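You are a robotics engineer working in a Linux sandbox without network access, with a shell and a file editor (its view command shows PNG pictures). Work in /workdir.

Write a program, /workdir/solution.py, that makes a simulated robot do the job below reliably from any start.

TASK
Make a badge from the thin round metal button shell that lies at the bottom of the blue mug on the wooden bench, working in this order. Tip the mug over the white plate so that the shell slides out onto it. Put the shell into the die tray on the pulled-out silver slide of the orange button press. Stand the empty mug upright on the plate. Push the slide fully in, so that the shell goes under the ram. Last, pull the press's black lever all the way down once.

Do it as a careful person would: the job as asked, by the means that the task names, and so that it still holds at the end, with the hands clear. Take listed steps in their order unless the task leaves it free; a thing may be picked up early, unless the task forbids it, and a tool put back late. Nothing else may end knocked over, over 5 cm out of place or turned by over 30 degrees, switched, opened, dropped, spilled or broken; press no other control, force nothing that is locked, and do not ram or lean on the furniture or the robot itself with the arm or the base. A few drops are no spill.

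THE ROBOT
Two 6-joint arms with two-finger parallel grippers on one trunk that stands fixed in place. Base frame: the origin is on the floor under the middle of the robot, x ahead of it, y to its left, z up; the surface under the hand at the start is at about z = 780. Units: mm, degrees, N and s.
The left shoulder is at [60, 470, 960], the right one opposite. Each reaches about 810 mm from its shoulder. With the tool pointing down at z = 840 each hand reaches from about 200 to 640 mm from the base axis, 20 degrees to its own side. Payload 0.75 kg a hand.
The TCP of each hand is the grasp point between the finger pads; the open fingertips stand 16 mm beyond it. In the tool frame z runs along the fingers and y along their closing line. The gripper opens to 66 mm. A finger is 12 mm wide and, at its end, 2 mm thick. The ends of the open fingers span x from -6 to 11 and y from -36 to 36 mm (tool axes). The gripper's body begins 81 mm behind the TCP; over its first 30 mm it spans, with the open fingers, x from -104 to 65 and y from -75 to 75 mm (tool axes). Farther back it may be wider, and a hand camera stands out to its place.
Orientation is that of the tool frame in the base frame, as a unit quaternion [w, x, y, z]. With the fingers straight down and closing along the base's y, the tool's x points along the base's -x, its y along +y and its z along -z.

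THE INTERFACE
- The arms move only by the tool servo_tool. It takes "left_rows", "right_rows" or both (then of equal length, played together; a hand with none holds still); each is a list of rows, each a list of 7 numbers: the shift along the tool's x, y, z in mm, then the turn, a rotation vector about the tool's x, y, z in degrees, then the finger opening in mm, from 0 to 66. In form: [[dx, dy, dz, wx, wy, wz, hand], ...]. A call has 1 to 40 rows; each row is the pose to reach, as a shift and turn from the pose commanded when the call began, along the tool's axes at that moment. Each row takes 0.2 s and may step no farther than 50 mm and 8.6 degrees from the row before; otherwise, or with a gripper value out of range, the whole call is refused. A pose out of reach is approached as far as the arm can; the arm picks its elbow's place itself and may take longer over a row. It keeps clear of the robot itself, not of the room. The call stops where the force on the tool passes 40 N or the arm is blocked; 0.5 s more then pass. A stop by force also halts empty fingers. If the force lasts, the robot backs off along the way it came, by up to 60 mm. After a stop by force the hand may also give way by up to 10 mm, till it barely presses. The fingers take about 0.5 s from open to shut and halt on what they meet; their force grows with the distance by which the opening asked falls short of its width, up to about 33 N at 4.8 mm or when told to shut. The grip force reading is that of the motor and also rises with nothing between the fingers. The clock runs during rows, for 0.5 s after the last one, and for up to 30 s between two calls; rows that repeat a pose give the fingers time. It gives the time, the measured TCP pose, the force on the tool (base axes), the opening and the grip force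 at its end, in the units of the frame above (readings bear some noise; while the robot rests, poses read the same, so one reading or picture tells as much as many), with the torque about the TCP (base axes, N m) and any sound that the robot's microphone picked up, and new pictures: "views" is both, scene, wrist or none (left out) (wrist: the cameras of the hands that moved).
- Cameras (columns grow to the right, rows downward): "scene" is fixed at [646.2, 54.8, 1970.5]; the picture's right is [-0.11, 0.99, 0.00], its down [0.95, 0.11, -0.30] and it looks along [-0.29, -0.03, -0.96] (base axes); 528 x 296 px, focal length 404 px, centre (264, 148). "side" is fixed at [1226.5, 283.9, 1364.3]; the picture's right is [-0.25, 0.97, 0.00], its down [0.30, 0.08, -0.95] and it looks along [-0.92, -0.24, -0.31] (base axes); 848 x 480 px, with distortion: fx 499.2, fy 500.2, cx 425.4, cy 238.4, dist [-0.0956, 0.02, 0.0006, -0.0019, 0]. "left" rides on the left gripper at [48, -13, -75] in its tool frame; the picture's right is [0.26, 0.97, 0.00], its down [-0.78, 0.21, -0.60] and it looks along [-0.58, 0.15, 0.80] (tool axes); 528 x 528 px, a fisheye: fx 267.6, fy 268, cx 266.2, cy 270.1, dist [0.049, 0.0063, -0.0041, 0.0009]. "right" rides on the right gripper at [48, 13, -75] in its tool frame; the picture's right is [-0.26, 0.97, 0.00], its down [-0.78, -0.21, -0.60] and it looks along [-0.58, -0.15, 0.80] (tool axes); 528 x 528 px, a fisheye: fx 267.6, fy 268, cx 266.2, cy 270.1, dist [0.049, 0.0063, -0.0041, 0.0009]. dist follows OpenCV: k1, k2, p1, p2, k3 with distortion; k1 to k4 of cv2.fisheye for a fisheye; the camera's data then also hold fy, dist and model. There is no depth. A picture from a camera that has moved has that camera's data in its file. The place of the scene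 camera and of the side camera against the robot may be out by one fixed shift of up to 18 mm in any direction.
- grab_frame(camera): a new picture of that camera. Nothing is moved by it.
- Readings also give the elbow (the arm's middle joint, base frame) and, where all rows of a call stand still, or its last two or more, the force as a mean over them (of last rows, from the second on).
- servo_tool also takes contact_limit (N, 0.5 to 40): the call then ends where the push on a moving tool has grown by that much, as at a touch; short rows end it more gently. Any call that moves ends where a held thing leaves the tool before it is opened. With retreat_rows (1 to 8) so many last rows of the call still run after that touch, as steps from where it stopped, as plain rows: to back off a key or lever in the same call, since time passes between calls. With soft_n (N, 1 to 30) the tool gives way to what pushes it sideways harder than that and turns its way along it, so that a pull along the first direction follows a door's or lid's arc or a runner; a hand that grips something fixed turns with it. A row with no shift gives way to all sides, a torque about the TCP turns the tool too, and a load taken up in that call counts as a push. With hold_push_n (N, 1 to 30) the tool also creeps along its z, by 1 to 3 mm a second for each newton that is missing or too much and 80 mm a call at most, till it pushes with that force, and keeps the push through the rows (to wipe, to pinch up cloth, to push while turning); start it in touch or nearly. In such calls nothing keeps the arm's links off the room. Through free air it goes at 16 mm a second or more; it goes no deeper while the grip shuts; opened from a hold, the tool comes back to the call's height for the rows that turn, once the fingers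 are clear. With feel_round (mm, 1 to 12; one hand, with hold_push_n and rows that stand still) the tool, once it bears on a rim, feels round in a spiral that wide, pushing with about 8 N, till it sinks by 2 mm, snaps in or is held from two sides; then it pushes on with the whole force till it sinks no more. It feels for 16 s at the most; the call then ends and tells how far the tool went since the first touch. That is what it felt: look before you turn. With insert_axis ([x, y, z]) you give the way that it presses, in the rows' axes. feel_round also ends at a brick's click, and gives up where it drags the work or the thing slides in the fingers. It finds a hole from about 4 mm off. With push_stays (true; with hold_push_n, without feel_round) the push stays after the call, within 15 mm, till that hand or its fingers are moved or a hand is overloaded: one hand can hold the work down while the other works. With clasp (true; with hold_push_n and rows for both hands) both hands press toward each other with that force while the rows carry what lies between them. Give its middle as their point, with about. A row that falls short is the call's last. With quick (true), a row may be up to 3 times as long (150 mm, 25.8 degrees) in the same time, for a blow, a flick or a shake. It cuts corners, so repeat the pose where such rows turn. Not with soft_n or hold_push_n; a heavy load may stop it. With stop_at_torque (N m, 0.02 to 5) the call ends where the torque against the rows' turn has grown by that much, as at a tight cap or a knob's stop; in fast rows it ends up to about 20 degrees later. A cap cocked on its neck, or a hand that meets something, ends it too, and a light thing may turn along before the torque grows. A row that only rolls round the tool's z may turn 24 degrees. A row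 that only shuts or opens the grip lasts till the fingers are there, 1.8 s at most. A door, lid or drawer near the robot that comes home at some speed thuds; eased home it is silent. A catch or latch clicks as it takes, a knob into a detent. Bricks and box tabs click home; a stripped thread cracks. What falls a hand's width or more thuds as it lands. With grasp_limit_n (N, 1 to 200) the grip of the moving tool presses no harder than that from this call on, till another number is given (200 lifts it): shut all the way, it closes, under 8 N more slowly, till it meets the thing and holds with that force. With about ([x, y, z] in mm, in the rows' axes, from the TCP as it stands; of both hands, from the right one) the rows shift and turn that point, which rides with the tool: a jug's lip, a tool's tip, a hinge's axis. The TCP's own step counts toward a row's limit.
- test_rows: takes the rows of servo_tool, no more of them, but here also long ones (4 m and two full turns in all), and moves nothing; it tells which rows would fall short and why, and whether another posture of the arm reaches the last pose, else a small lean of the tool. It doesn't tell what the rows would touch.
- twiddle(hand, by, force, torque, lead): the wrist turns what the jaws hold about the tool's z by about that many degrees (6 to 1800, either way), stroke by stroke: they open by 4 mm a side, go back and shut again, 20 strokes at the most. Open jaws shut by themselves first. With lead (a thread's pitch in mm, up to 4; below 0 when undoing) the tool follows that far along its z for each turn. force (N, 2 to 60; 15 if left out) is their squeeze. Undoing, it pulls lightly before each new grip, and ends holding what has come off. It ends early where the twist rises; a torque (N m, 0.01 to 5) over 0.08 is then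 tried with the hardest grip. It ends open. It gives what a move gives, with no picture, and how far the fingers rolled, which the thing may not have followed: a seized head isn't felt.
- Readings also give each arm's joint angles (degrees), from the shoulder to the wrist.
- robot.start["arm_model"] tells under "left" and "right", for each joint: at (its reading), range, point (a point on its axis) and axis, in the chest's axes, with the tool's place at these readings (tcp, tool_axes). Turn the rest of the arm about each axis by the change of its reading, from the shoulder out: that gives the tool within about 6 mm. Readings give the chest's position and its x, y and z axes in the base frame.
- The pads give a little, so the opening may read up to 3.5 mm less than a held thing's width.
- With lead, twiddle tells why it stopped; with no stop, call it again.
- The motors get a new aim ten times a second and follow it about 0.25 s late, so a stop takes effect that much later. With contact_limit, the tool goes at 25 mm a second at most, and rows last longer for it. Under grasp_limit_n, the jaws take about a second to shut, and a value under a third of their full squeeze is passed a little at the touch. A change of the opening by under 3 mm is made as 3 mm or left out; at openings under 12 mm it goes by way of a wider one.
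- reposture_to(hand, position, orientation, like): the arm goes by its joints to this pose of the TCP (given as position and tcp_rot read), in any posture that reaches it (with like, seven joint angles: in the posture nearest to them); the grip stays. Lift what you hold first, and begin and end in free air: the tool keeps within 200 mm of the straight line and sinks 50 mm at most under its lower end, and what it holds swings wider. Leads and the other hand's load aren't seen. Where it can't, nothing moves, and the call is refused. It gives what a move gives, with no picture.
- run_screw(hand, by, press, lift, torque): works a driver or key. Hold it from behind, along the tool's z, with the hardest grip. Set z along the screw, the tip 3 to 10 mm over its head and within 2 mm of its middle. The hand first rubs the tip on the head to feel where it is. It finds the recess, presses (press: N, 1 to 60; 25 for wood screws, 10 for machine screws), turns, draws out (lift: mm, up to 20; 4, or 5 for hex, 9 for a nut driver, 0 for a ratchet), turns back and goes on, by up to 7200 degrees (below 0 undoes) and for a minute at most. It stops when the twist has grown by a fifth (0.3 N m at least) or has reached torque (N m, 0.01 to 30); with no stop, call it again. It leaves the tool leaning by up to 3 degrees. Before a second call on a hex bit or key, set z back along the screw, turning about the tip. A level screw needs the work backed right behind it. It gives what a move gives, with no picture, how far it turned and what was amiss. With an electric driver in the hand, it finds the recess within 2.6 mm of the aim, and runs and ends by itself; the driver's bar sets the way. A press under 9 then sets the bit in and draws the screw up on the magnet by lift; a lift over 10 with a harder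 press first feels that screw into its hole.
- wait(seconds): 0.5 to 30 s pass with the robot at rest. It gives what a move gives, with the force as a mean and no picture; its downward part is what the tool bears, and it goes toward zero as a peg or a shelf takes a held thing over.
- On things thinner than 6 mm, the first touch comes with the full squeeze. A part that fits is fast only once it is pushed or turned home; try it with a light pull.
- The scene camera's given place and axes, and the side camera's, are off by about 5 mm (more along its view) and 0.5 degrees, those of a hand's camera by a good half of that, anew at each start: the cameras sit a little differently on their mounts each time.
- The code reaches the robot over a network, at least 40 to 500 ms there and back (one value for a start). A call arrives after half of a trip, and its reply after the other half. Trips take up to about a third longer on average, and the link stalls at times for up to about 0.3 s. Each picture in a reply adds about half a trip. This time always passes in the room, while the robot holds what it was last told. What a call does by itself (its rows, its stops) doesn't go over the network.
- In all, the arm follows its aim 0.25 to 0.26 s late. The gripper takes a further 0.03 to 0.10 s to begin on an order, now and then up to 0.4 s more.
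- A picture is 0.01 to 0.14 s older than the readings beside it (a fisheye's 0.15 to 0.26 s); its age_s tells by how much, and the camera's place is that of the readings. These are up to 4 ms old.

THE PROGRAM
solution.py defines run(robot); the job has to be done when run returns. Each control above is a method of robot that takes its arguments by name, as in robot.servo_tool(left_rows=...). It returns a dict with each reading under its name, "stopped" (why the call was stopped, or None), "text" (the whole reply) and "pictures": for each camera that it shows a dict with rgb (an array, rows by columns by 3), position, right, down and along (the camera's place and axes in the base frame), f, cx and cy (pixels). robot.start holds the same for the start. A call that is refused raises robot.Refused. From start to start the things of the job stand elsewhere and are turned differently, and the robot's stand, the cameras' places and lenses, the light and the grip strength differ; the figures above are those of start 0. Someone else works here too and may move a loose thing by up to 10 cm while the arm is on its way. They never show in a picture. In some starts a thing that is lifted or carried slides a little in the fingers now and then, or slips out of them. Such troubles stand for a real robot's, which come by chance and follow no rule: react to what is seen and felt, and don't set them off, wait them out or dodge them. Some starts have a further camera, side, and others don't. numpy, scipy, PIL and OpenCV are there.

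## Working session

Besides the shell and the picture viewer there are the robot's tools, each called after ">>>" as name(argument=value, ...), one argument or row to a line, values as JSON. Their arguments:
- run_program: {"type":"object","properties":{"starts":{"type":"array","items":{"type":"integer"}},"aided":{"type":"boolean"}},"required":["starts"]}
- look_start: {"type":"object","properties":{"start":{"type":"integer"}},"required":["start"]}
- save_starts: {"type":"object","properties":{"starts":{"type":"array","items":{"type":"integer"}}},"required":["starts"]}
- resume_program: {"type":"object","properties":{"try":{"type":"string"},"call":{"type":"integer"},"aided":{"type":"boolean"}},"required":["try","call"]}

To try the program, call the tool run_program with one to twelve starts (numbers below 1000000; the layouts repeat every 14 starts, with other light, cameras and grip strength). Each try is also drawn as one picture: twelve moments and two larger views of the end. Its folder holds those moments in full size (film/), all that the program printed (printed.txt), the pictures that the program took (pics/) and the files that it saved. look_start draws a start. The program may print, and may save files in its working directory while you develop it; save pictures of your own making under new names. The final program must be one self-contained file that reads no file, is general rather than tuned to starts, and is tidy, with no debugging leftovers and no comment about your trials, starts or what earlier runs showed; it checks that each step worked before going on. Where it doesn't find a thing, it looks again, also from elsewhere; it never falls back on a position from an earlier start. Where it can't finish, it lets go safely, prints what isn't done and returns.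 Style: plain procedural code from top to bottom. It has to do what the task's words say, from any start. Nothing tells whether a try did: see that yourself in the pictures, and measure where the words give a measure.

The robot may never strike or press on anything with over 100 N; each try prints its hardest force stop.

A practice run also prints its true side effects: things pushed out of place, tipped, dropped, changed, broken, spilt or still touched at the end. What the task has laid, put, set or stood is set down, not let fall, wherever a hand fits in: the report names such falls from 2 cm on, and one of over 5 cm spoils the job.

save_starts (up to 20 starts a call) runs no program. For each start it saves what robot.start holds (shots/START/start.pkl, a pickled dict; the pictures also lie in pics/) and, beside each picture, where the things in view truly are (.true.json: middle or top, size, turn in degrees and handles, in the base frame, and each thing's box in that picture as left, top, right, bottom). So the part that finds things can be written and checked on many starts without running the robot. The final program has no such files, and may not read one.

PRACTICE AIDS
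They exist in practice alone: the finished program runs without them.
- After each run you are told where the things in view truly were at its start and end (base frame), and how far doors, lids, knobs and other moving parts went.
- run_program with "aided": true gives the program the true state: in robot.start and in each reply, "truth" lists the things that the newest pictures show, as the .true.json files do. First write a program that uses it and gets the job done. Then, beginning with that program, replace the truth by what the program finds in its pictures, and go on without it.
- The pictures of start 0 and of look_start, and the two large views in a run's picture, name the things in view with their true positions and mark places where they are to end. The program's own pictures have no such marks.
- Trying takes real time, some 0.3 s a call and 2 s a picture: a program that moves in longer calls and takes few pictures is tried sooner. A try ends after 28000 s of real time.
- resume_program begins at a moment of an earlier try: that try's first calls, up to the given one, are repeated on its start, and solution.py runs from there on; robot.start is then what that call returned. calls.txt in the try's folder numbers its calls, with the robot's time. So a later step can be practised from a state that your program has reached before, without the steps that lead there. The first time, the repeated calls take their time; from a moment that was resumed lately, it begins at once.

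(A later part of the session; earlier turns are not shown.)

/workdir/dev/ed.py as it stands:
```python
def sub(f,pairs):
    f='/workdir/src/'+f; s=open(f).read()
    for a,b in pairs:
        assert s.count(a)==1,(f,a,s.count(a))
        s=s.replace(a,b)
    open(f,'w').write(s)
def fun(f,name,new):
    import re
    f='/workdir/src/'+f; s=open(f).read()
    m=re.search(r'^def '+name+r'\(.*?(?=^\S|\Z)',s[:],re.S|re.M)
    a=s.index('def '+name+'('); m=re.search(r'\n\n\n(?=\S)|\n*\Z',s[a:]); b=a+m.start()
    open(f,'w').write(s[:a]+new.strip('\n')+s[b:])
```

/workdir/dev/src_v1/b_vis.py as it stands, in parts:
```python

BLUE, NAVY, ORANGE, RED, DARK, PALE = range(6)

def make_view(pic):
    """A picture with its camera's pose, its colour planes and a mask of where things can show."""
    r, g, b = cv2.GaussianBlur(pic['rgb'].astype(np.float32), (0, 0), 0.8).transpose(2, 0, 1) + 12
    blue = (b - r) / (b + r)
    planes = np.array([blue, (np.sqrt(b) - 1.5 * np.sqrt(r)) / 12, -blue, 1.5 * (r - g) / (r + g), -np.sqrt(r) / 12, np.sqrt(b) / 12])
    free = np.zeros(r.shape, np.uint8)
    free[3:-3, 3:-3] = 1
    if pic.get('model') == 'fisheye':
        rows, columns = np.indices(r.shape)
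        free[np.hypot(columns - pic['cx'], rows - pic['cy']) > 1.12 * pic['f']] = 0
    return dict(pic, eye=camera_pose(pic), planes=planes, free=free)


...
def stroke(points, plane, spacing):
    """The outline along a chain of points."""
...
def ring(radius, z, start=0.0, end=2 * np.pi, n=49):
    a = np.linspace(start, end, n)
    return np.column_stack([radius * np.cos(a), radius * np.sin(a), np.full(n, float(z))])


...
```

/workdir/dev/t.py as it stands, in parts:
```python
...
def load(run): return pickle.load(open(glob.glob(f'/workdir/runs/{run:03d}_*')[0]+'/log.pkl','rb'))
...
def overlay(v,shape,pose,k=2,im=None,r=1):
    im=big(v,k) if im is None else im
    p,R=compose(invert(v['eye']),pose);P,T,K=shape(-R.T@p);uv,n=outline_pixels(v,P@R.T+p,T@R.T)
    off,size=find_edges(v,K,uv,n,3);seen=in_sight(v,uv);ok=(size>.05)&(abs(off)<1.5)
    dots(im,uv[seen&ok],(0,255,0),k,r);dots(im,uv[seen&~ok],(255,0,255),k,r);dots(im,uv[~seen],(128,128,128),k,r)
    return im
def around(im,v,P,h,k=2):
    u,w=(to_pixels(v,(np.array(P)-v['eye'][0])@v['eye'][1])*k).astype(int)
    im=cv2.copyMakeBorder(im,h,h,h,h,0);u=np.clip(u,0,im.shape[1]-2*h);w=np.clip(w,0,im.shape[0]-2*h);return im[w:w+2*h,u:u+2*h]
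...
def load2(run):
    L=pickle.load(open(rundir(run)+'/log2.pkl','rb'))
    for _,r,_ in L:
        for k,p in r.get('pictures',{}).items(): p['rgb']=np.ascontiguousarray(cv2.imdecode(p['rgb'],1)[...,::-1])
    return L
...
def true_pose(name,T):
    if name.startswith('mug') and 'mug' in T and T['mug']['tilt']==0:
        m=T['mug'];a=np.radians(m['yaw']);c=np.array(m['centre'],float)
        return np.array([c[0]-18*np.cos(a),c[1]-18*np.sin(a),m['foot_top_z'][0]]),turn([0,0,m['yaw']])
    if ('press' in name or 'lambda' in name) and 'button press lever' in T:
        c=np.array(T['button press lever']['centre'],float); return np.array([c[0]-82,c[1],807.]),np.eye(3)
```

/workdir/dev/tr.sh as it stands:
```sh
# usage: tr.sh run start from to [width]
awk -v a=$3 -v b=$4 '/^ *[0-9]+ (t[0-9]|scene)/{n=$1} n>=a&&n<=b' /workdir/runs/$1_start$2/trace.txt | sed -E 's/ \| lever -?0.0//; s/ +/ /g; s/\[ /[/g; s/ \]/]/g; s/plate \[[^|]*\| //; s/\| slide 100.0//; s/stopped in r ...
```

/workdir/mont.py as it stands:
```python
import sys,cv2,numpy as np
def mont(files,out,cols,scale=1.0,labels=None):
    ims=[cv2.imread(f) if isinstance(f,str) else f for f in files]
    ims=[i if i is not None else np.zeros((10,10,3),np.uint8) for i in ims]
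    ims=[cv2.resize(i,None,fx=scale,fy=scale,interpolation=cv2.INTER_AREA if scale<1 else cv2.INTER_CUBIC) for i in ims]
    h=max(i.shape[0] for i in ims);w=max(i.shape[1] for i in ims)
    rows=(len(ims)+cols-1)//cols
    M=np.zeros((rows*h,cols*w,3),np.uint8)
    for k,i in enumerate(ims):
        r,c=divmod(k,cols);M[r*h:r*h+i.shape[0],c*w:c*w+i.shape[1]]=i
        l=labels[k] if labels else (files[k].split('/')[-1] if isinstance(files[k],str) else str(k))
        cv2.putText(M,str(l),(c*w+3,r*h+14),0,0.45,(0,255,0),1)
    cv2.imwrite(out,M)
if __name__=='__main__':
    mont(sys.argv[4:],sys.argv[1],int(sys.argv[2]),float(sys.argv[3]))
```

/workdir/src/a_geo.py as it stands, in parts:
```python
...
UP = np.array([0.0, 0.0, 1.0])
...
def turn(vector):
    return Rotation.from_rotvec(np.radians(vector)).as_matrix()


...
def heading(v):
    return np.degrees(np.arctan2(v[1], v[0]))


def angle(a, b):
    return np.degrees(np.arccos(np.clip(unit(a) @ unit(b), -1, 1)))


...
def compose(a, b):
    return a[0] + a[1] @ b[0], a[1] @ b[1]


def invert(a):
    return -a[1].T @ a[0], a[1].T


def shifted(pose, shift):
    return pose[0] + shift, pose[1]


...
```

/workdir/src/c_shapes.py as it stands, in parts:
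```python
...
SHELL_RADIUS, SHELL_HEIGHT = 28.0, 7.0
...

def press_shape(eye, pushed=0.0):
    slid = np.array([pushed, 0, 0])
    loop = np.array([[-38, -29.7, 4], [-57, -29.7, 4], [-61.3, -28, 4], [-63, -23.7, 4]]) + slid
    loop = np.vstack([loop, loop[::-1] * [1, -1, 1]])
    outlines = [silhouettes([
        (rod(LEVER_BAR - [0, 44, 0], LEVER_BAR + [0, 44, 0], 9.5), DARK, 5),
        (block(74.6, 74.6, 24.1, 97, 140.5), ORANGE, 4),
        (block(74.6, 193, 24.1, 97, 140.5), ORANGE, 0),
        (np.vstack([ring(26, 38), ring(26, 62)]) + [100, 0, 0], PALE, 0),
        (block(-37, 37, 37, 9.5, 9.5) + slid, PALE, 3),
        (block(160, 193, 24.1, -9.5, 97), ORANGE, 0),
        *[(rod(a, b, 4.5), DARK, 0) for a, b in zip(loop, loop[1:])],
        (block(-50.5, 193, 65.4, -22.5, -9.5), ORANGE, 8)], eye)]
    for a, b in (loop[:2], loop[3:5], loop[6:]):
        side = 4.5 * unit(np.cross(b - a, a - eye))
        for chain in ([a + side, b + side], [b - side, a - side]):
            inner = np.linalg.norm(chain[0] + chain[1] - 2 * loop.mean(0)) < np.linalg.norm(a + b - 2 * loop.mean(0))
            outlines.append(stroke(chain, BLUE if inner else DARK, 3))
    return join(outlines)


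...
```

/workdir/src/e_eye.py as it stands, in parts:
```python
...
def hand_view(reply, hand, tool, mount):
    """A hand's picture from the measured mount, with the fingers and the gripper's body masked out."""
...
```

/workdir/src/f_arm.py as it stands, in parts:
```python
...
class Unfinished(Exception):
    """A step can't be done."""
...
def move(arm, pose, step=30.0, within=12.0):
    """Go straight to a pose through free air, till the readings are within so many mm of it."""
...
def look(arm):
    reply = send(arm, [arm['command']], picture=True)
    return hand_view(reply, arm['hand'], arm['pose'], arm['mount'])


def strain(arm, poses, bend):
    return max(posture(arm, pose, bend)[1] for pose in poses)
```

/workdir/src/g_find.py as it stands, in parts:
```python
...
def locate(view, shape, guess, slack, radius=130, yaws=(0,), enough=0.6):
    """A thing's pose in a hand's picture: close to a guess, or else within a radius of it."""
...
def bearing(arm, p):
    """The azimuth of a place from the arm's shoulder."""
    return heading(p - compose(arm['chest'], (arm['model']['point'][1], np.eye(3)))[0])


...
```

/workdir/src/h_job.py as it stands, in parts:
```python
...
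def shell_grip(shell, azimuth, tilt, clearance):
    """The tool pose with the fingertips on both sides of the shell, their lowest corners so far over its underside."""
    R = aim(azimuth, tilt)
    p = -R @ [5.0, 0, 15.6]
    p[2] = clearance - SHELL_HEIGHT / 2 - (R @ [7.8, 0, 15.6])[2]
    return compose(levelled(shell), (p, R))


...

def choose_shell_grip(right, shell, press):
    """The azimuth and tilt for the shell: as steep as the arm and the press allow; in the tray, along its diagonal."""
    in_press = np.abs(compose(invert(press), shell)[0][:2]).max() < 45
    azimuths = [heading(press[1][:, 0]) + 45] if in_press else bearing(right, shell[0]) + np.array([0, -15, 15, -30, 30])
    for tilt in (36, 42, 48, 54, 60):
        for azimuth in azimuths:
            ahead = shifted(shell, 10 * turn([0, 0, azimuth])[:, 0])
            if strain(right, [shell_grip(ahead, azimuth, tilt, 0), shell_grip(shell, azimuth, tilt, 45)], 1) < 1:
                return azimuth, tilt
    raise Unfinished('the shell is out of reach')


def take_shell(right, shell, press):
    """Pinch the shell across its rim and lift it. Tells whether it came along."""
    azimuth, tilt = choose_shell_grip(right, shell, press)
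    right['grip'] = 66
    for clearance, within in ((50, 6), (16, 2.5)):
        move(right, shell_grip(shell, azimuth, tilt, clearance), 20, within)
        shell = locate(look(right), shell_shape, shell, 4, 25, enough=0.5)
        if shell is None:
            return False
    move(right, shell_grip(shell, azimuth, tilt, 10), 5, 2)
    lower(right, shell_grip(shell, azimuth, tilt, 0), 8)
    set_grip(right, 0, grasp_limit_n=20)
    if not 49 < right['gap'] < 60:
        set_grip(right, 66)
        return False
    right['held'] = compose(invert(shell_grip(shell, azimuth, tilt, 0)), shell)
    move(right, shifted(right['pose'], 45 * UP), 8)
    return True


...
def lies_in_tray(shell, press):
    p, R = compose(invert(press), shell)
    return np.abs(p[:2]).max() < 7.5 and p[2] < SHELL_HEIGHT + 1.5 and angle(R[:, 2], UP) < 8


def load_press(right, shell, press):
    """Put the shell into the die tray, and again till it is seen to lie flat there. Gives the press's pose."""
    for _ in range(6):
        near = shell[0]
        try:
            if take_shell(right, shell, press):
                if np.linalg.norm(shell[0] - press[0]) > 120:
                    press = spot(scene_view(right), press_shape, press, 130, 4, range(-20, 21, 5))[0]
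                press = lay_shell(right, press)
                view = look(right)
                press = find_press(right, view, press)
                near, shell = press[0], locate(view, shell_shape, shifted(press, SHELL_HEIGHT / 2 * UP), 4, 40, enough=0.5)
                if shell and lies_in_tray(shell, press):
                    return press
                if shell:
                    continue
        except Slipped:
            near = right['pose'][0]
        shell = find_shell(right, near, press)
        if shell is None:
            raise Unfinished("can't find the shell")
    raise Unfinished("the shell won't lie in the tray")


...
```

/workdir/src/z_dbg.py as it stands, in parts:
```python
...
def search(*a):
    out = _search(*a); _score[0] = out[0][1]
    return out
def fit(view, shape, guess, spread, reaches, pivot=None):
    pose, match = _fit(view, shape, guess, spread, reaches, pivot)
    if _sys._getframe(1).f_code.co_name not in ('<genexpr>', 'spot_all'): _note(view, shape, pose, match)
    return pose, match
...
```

View /workdir/m.png

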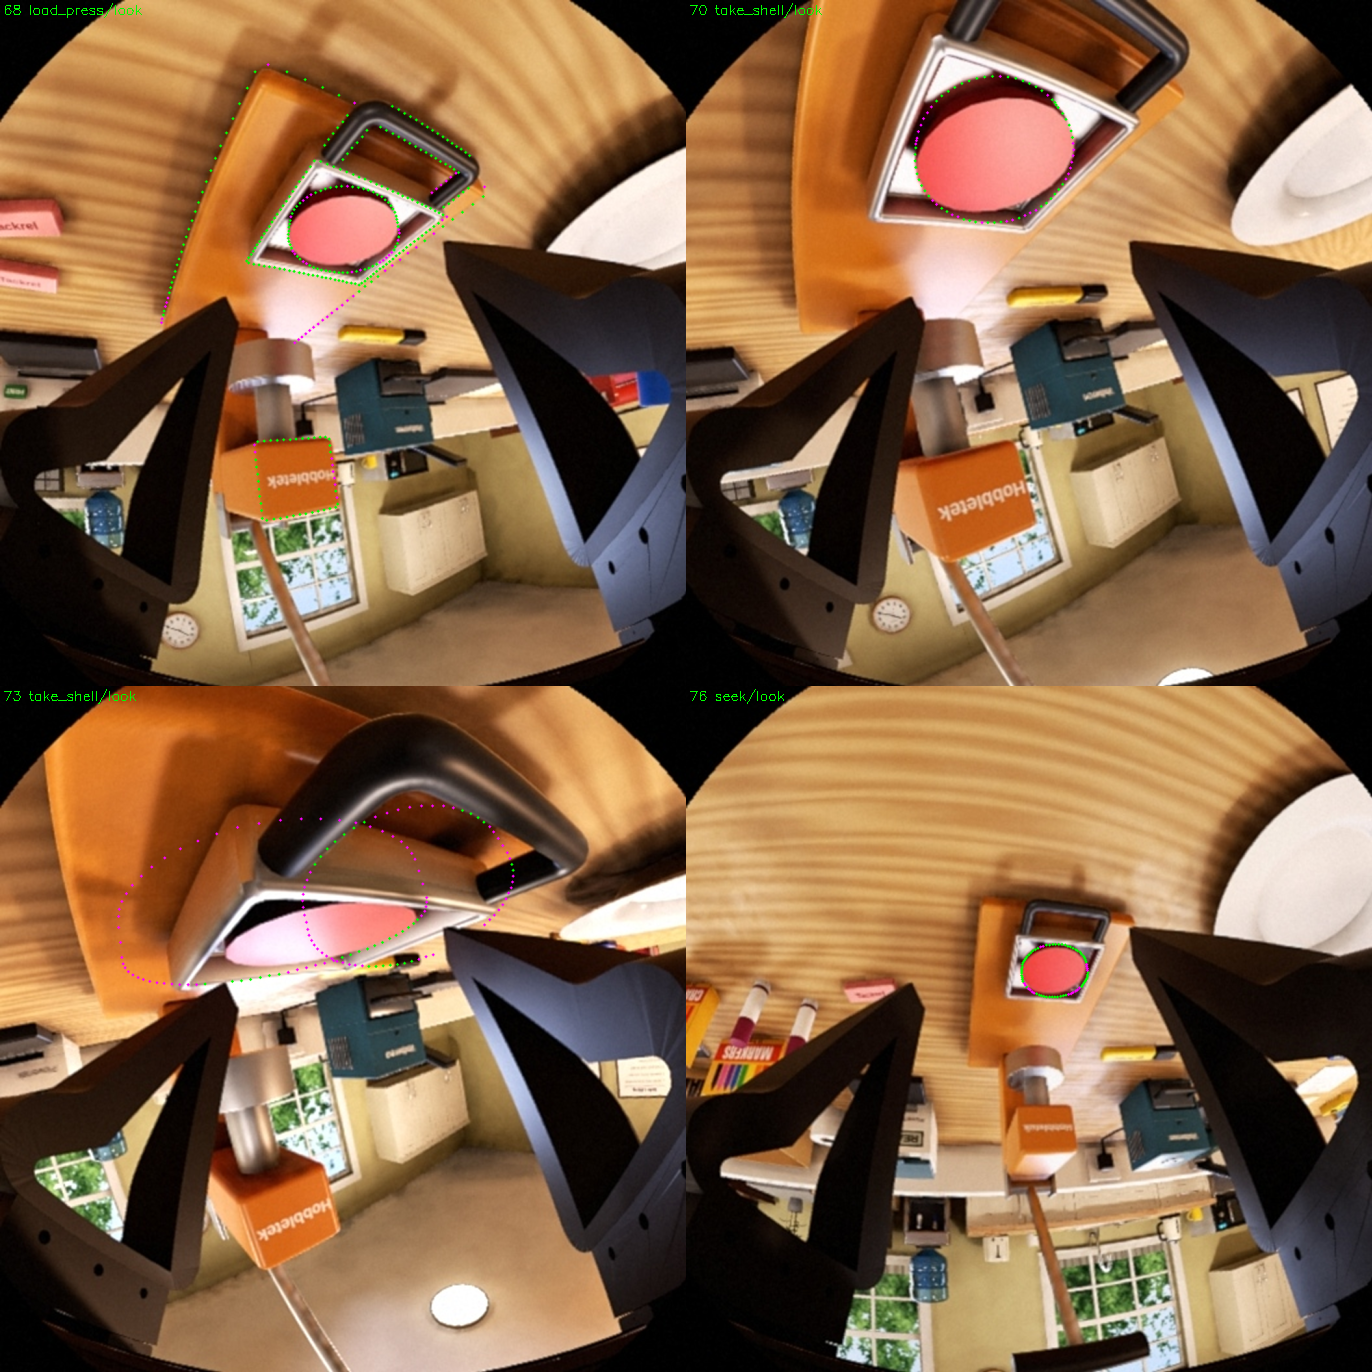

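```bash
cd /workdir; cat > dev/s3.py <<'E'
exec(open('/workdir/dev/t.py').read())
import os,re
D=[]
for d in sorted(glob.glob('runs/014_*')+glob.glob('runs/017_*')):
    run=f"{int(d[5:8])}_{d.split('start')[1]}"
    L=load2(run)
    for w,r,c in L:
        if r.get('pictures') and c.get('hand')=='right' and w in('load_press/look','take_shell/look','seek/look'):
            T={t['name']:t for t in r['truth']}
            if 'button shell' not in T: continue
            sh=T['button shell']; pr=true_pose('press',T)
            if pr is None or np.linalg.norm(np.array(sh['centre'])-pr[0])>20: continue
            f={n:p for n,p,*_ in c['fits']}
            D.append((run,c['n'],w,{k:r[k] for k in ('right_finger_gap',)}|{'pictures':{'right':r['pictures']['right']}},c['pose'],c['mount'],f.get('press_shape'),np.array(sh['centre'])-pr[0],pr))
pickle.dump(D,open('dev/tray_set.pkl','wb')); print(len(D))
E
python dev/s3.py
cat > dev/s4.py <<'E'
exec(open('/workdir/dev/t.py').read())
D=pickle.load(open('dev/tray_set.pkl','rb'))
def face(eye): return stroke(ring(RAD,SHELL_HEIGHT/2,2*np.pi,0),6,2.5)
RAD=float(sys.argv[1]);ims=[]
for run,n,w,r,pose,mount,press,tp,pr in D:
    v=hand_view(r,'right',pose,mount)
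    R,G,B=cv2.GaussianBlur(v['rgb'].astype(np.float32),(0,0),.8).transpose(2,0,1)
    v['planes']=np.concatenate([v['planes'],[eval(sys.argv[2])]])
    press=press or locate(v,press_shape,pr,4,40,(0,),.4) or pr
    s=locate(v,face,shifted(press,3.5*UP),4,30,enough=.0); m=fit(v,face,s,[1]*6,())[1]
    p,Rr=compose(invert(press),s)
    print(run,n,w[:6],f"m{m:.2f}",p.round(1),(p-tp).round(1),f"tilt {angle(Rr[:,2],UP):.1f}",np.degrees(Rr[:2,2]).round())
    ims.append(around(overlay(v,face,s),v,s[0],110))
mont(ims[:30],'m.png',6,1)
E
python dev/s4.py 27.7 "(R-G)/200"
```

```text
35
14_10 68 load_p m0.97 [-1.9  1.2  4.8] [-4.9 -1.8  1.8] tilt 1.1 [ 1. -1.]
14_101 67 load_p m1.00 [-0.1  0.8  3.5] [-1.1 -0.2  0.5] tilt 0.5 [-0. -0.]
14_202 72 load_p m1.00 [-0.1 -0.1  3.6] [-4.1 -1.1  0.6] tilt 0.9 [ 0. -1.]
14_4 71 load_p m0.97 [-2.4  0.3  4.9] [-4.4 -1.7  1.9] tilt 0.9 [ 1. -1.]
14_8 68 load_p m1.00 [-1.  -1.8  4.9] [-5.  -1.8  1.9] tilt 1.0 [ 0. -1.]
17_1 72 load_p m1.00 [-1.5 -0.7  4.8] [-2.5 -1.7  1.8] tilt 0.7 [ 0. -1.]
17_11 66 load_p m1.00 [ 0.  -0.6  3.9] [-6.  -1.6  0.9] tilt 1.2 [ 0. -1.]
17_1212 69 load_p m0.96 [-0.2  0.2  4. ] [-2.2 -0.8  1. ] tilt 0.6 [-0. -1.]
17_13 70 load_p m1.00 [-0.5  0.5  4.2] [-3.5 -1.5  1.2] tilt 1.2 [ 1. -1.]
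17_1919 73 load_p m0.99 [-1.2 -1.1  4.7] [-3.2 -2.1  1.7] tilt 1.2 [ 0. -1.]
17_2 72 load_p m0.93 [1.  2.1 3.7] [-5.  -0.9  0.7] tilt 1.0 [-0. -1.]
17_2020 74 load_p m1.00 [-0.1  0.7  4.6] [-2.1 -1.3  1.6] tilt 0.9 [ 1. -1.]
17_3007 68 load_p m0.93 [ 0.2 -0.4  3.6] [-2.8 -0.4  0.6] tilt 0.9 [-1. -1.]
17_3015 70 load_p m1.00 [-1.  -0.7  4.4] [-3.  -1.7  1.4] tilt 0.8 [ 0. -1.]
17_3015 72 take_s m1.00 [0.8 0.1 4.5] [-1.2 -0.9  1.5] tilt 0.8 [ 1. -0.]
17_3015 76 take_s m1.00 [0.9 0.3 3.8] [-1.1 -0.7  0.8] tilt 0.7 [ 0. -1.]
17_3015 94 load_p m1.00 [-0.8 -0.5  4.3] [-2.8 -1.5  1.3] tilt 0.6 [ 0. -1.]
17_303 68 load_p m0.89 [0.3 0.9 3.8] [-1.7 -1.1  0.8] tilt 0.7 [ 0. -1.]
17_303 70 take_s m0.87 [1.3 1.1 3.6] [-0.7 -0.9  0.6] tilt 1.0 [ 1. -1.]
17_303 73 take_s m0.58 [ -6.3 -10.6   7.4] [ -8.3 -12.6   4.4] tilt 2.7 [-1.  2.]
17_303 76 seek/l m1.00 [-1.5  1.   5. ] [-3.5 -1.   2. ] tilt 1.1 [-1. -0.]
17_303 78 take_s m0.97 [1.1 1.1 4. ] [-0.9 -0.9  1. ] tilt 0.5 [ 0. -0.]
17_303 81 take_s m0.79 [ 0.9 -0.7  2.4] [-1.1 -2.7 -0.6] tilt 0.9 [ 0. -1.]
17_303 84 seek/l m0.96 [-1.2  1.2  4.9] [-3.2 -0.8  1.9] tilt 0.7 [-1.  0.]
17_303 86 take_s m0.89 [1.2 1.1 3.6] [-0.8 -0.9  0.6] tilt 0.7 [ 0. -1.]
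17_303 90 take_s m0.71 [-5.6 -9.9  6.8] [ -7.6 -11.9   3.8] tilt 2.7 [-2.  2.]
17_303 93 seek/l m1.00 [0.5 1.8 3. ] [-1.5 -0.2 -0. ] tilt 2.1 [-2. -1.]
17_303 95 take_s m0.91 [1.1 0.9 4.1] [-0.9 -1.1  1.1] tilt 1.0 [ 0. -1.]
17_303 99 take_s m0.87 [ 0.6 -1.5  3. ] [-1.4 -3.5  0. ] tilt 0.6 [ 0. -0.]
17_303 102 seek/l m1.00 [-0.3  1.5  4. ] [-2.3 -0.5  1. ] tilt 1.4 [-1.  0.]
17_303 104 take_s m0.89 [1.2 1.  3.9] [-0.8 -1.   0.9] tilt 0.8 [ 1. -0.]
17_303 107 take_s m0.64 [1.6 0.  1.9] [-0.4 -2.  -1.1] tilt 1.2 [ 0. -1.]
17_303 110 seek/l m1.00 [0.7 2.  2.8] [-1.3 -0.  -0.2] tilt 2.1 [-2. -1.]
17_5 75 load_p m0.99 [-0.5 -1.3  4.9] [-3.5 -2.3  1.9] tilt 1.4 [ 1. -0.]
17_606 69 load_p m0.89 [-1.6 -0.   5.1] [-3.6 -2.   2.1] tilt 0.6 [-0. -0.]
```

```bash
cd /workdir; python dev/s4.py 28.2 "(R-G)/200" | grep load_p | awk '{$2="";$3="";print}' | head -20; for s in runs/014_start* runs/017_start*; do echo -n "$(basename $s) "; grep -E "fit mug.*tcp" $s/trace.txt | sed -E 's/.* m([0-9.]+) .*tcp \[ *([-0-9]+)\. *([-0-9]+)\. *([-0-9]+)\.\] up \[ *([-0-9]+)\. *([-0-9]+)\. *([-0-9]+)\.\]/\1:\4,\6,\7/' | tr '\n' ' '; echo; done
```

```text
14_10   m0.96 [0.2 3. 2.9] [-2.8 0. -0.1] tilt 1.0 [ 0. -1.]
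14_101   m1.00 [1.7 2.4 1.7] [ 0.7 1.4 -1.3] tilt 0.5 [-0. -0.]
14_202   m1.00 [1.9 1.6 1.8] [-2.1 0.6 -1.2] tilt 0.8 [ 0. -1.]
14_4   m0.99 [-0.4 2. 3. ] [-2.4 0. 0. ] tilt 0.9 [ 1. -1.]
14_8   m1.00 [ 1.1 -0. 3.1] [-2.9 -0. 0.1] tilt 1.1 [ 0. -1.]
17_1   m1.00 [0.8 1.1 2.8] [-0.2 0.1 -0.2] tilt 0.7 [ 0. -1.]
17_11   m1.00 [2.1 1.1 2. ] [-3.9 0.1 -1. ] tilt 1.2 [ 0. -1.]
17_1212   m0.97 [1.9 1.9 2. ] [-0.1 0.9 -1. ] tilt 0.7 [-0. -1.]
17_13   m1.00 [1.5 2.3 2.3] [-1.5 0.3 -0.7] tilt 1.1 [ 0. -1.]
17_1919   m0.99 [0.8 0.6 2.8] [-1.2 -0.4 -0.2] tilt 1.3 [ 0. -1.]
17_2   m0.94 [3.1 3.8 1.8] [-2.9 0.8 -1.2] tilt 1.2 [-0. -1.]
17_2020   m1.00 [1.9 2.4 2.6] [-0.1 0.4 -0.4] tilt 0.8 [ 1. -1.]
17_3007   m0.94 [2.1 1.2 1.7] [-0.9 1.2 -1.3] tilt 0.9 [-1. -1.]
17_3015   m1.00 [1.2 1. 2.7] [-0.8 0. -0.3] tilt 0.8 [ 0. -1.]
17_3015   m1.00 [1.5 1.3 2.3] [-0.5 0.3 -0.7] tilt 0.6 [-0. -1.]
17_303   m0.83 [2.1 2.5 1.8] [ 0.1 0.5 -1.2] tilt 0.6 [-0. -0.]
17_5   m1.00 [1.5 0.4 3.1] [-1.5 -0.6 0.1] tilt 1.3 [ 1. -0.]
17_606   m0.93 [0.6 1.8 3. ] [-1.4 -0.2 -0. ] tilt 0.7 [-0. -1.]
014_start10 0.83:53,-8,-22 0.77:52,-9,-21 0.72:52,-8,-12 0.78:53,-8,-5 0.70:54,-8,-1 0.58:50,-13,-4 
014_start101 0.78:52,-9,-24 0.76:52,-10,-23 0.67:52,-9,-12 0.65:50,-10,-6 0.66:50,-9,-10 0.61:49,-15,-2 
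014_start202 0.77:52,-8,-22 0.77:51,-8,-18 0.73:50,-9,-15 0.67:50,-9,-9 0.66:50,-9,-17 0.69:50,-9,-13 
014_start303 
014_start4 0.77:53,-8,-21 0.66:53,-8,-19 0.64:51,-9,-15 0.69:51,-8,-9 0.54:50,-13,-2 0.73:52,-8,-13 
014_start8 0.81:52,-7,-22 0.75:51,-8,-18 0.61:50,-7,-10 0.65:51,-7,-12 0.62:53,-7,-7 0.67:51,-9,-11 
017_start1 0.75:51,-9,-20 0.75:51,-9,-21 0.65:51,-8,-13 0.67:50,-9,-6 0.69:53,-9,-4 0.62:51,-10,-10 
017_start11 0.79:53,-8,-25 0.79:52,-8,-21 0.75:51,-9,-17 0.81:51,-9,-16 0.70:52,-9,-20 0.75:52,-9,-20 
017_start1212 0.80:52,-7,-24 0.78:51,-8,-21 0.68:50,-9,-16 0.73:50,-9,-11 0.73:53,-7,-9 0.73:50,-7,-14 
017_start13 0.66:50,-12,-22 0.69:50,-12,-20 0.57:50,-12,-11 0.59:49,-13,-4 0.59:49,-12,-7 0.62:50,-13,-10 
017_start1919 0.79:53,-7,-22 0.75:52,-8,-17 0.61:52,-7,-9 0.69:50,-8,-7 0.63:52,-7,-7 0.71:52,-9,-8 
017_start2 0.68:51,-11,-20 0.66:51,-11,-21 0.65:50,-12,-6 0.63:50,-12,-6 0.61:49,-12,-4 0.52:49,-14,-2 
017_start2020 0.83:50,-13,-26 0.79:50,-13,-24 0.77:51,-13,-16 0.59:48,-17,-5 0.74:51,-16,-4 0.54:50,-17,-3 
017_start3007 0.76:51,-9,-24 0.74:51,-10,-22 0.74:51,-9,-11 0.75:50,-10,-7 0.75:52,-8,-6 0.64:51,-10,-11 
017_start3015 0.76:51,-10,-24 0.81:50,-10,-23 0.68:51,-11,-24 0.75:50,-11,-12 0.67:50,-10,-11 0.74:50,-9,-12 
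017_start303 0.85:51,-11,-28 0.80:50,-11,-26 0.73:50,-10,-18 0.86:50,-11,-15 0.76:50,-9,-14 
017_start5 0.81:52,-8,-22 0.75:50,-8,-17 0.67:49,-11,-15 0.65:51,-10,-5 0.60:50,-10,-11 0.66:51,-10,-12 
017_start606 0.81:53,-7,-21 0.72:52,-8,-16 0.71:51,-8,-12 0.73:51,-8,-9 0.64:51,-9,-10 0.67:50,-13,-6 
```

```bash
cd /workdir; for s in runs/014_start* runs/017_start*; do echo -n "$(basename $s) "; python - $s <<'E'
import sys,re
t=open(sys.argv[1]+'/trace.txt').read().split('\n')
pre=[];sh=[];stage=0
for l in t:
    if 'take_mug/set_grip' in l: stage=1
    if 'take_shell/look' in l or 'find_shell' in l or (stage==1 and ' r seek/look' in l): stage=max(stage,2) if stage<3 else stage
    if 'take_shell/set_grip' in l: stage=3
    m=re.search(r'TRUE mug (\[[^]]*\])',l)
    if m and stage==0 and m[1] not in pre: pre.append(m[1])
    m=re.search(r'shell (\[[^]]*\]) y\S+ (t\d+)',l)
    if m and stage==2 and m[1]+m[2] not in sh: sh.append(m[1]+m[2])
print(pre,sh,[l.split()[3] for l in t if 'heard' in l], sum('seek/look' in l for l in t))
E
done; ls runs/017_start5 runs/017_start5/film | head -40
```

```text
014_start10 ['[570, 248, 827]'] ['[529, -24, 790]t180'] ['push_slide/ease_slide_home'] 3
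014_start101 ['[520, 248, 827]'] ['[461, -22, 790]t180'] [] 3
014_start202 ['[470, 248, 827]'] ['[404, -35, 790]t180'] [] 3
014_start303 ['[470, 248, 827]'] [] [] 12
014_start4 ['[520, 298, 827]'] ['[432, 31, 790]t180'] [] 3
014_start8 ['[470, 198, 827]'] ['[414, -57, 790]t180'] [] 3
017_start1 ['[520, 248, 827]'] ['[471, -3, 790]t180'] [] 3
017_start11 ['[520, 248, 827]'] ['[451, 9, 790]t180'] ['push_slide/ease_slide_home'] 3
017_start1212 ['[470, 198, 827]'] ['[400, -64, 790]t180'] [] 3
017_start13 ['[470, 298, 827]'] ['[438, 40, 790]t180'] [] 3
017_start1919 ['[520, 248, 827]'] ['[470, -9, 790]t180'] ['push_slide/ease_slide_home'] 3
017_start2 ['[520, 198, 827]'] ['[445, -81, 790]t180'] [] 3
017_start2020 ['[520, 298, 827]'] ['[444, 10, 790]t180'] [] 3
017_start3007 ['[520, 248, 827]'] ['[472, -6, 790]t180'] [] 3
017_start3015 ['[470, 248, 827]'] ['[413, 1, 790]t180'] ['push_slide/ease_slide_home'] 3
017_start303 ['[470, 248, 827]'] ['[396, 13, 790]t180'] [] 8
017_start5 ['[470, 248, 827]'] ['[409, -30, 790]t180'] ['push_slide/ease_slide_home'] 3
017_start606 ['[520, 298, 827]'] ['[416, 29, 790]t180'] [] 3
runs/017_start5:
calls.txt
film
film.png
log2.pkl
pics
printed.txt
solution.py
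trace.txt

runs/017_start5/film:
00_0s.png
01_19s.png
02_45s.png
03_53s.png
04_71s.png
05_97s.png
06_115s.png
07_138s.png
08_162s.png
09_189s.png
10_229s.png
11_266s.png
```

```bash
cd /workdir; python - <<'E'
exec(open('dev/ed.py').read())
sub('b_vis.py',[("BLUE, NAVY, ORANGE, RED, DARK, PALE = range(6)","BLUE, NAVY, ORANGE, RED, ROSE, DARK, PALE = range(7)"),
("    planes = np.array([blue, (np.sqrt(b) - 1.5 * np.sqrt(r)) / 12, -blue, 1.5 * (r - g) / (r + g), -np.sqrt(r) / 12, np.sqrt(b) / 12])",
"    planes = np.array([blue, (np.sqrt(b) - 1.5 * np.sqrt(r)) / 12, -blue, 1.5 * (r - g) / (r + g), (r - g) / 200,\n                       -np.sqrt(r) / 12, np.sqrt(b) / 12])")])
sub('c_shapes.py',[("def press_shape(eye, pushed=0.0):",'''def shell_face_shape(eye):
    """In the tray, whose walls mirror it, only the shell's top has a clear edge."""
    return stroke(ring(SHELL_RADIUS, SHELL_HEIGHT / 2, 2 * np.pi, 0), ROSE, 2.5)


def press_shape(eye, pushed=0.0):''')])
fun('h_job.py','choose_shell_grip','''
def over_tray(shell, press):
    return np.abs(compose(invert(press), shell)[0][:2]).max() < 45


def choose_shell_grip(right, shell, press):
    """The azimuth and tilt for the shell: as steep as the arm and the press allow; in the tray, along its diagonal."""
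    azimuths = [heading(press[1][:, 0]) + 45] if over_tray(shell, press) else bearing(right, shell[0]) + np.array([0, -15, 15, -30, 30])
    for tilt in (36, 42, 48, 54, 60):
        for azimuth in azimuths:
            ahead = shifted(shell, 10 * turn([0, 0, azimuth])[:, 0])
            if strain(right, [shell_grip(ahead, azimuth, tilt, 0), shell_grip(shell, azimuth, tilt, 45)], 1) < 1:
                return azimuth, tilt
    raise Unfinished('the shell is out of reach')
''')
sub('h_job.py',[("""    right['grip'] = 66
    for clearance, within in ((50, 6), (16, 2.5)):
        move(right, shell_grip(shell, azimuth, tilt, clearance), 20, within)
        shell = locate(look(right), shell_shape, shell, 4, 25, enough=0.5)
""","""    shape, looks = (shell_face_shape, [(50, 6)]) if over_tray(shell, press) else (shell_shape, [(50, 6), (16, 2.5)])
    right['grip'] = 66
    for clearance, within in looks:
        move(right, shell_grip(shell, azimuth, tilt, clearance), 20, within)
        shell = locate(look(right), shape, shell, 4, 25, enough=0.5)
"""),
("return np.abs(p[:2]).max() < 7.5 and p[2] < SHELL_HEIGHT + 1.5 and angle(R[:, 2], UP) < 8","return np.abs(p[:2]).max() < 7 and p[2] < SHELL_HEIGHT and angle(R[:, 2], UP) < 5.5"),
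("locate(view, shell_shape, shifted(press, SHELL_HEIGHT / 2 * UP), 4, 40, enough=0.5)","locate(view, shell_face_shape, shifted(press, SHELL_HEIGHT / 2 * UP), 4, 40)")])
E
sh mk.sh
```

```text
1279 solution.py
```

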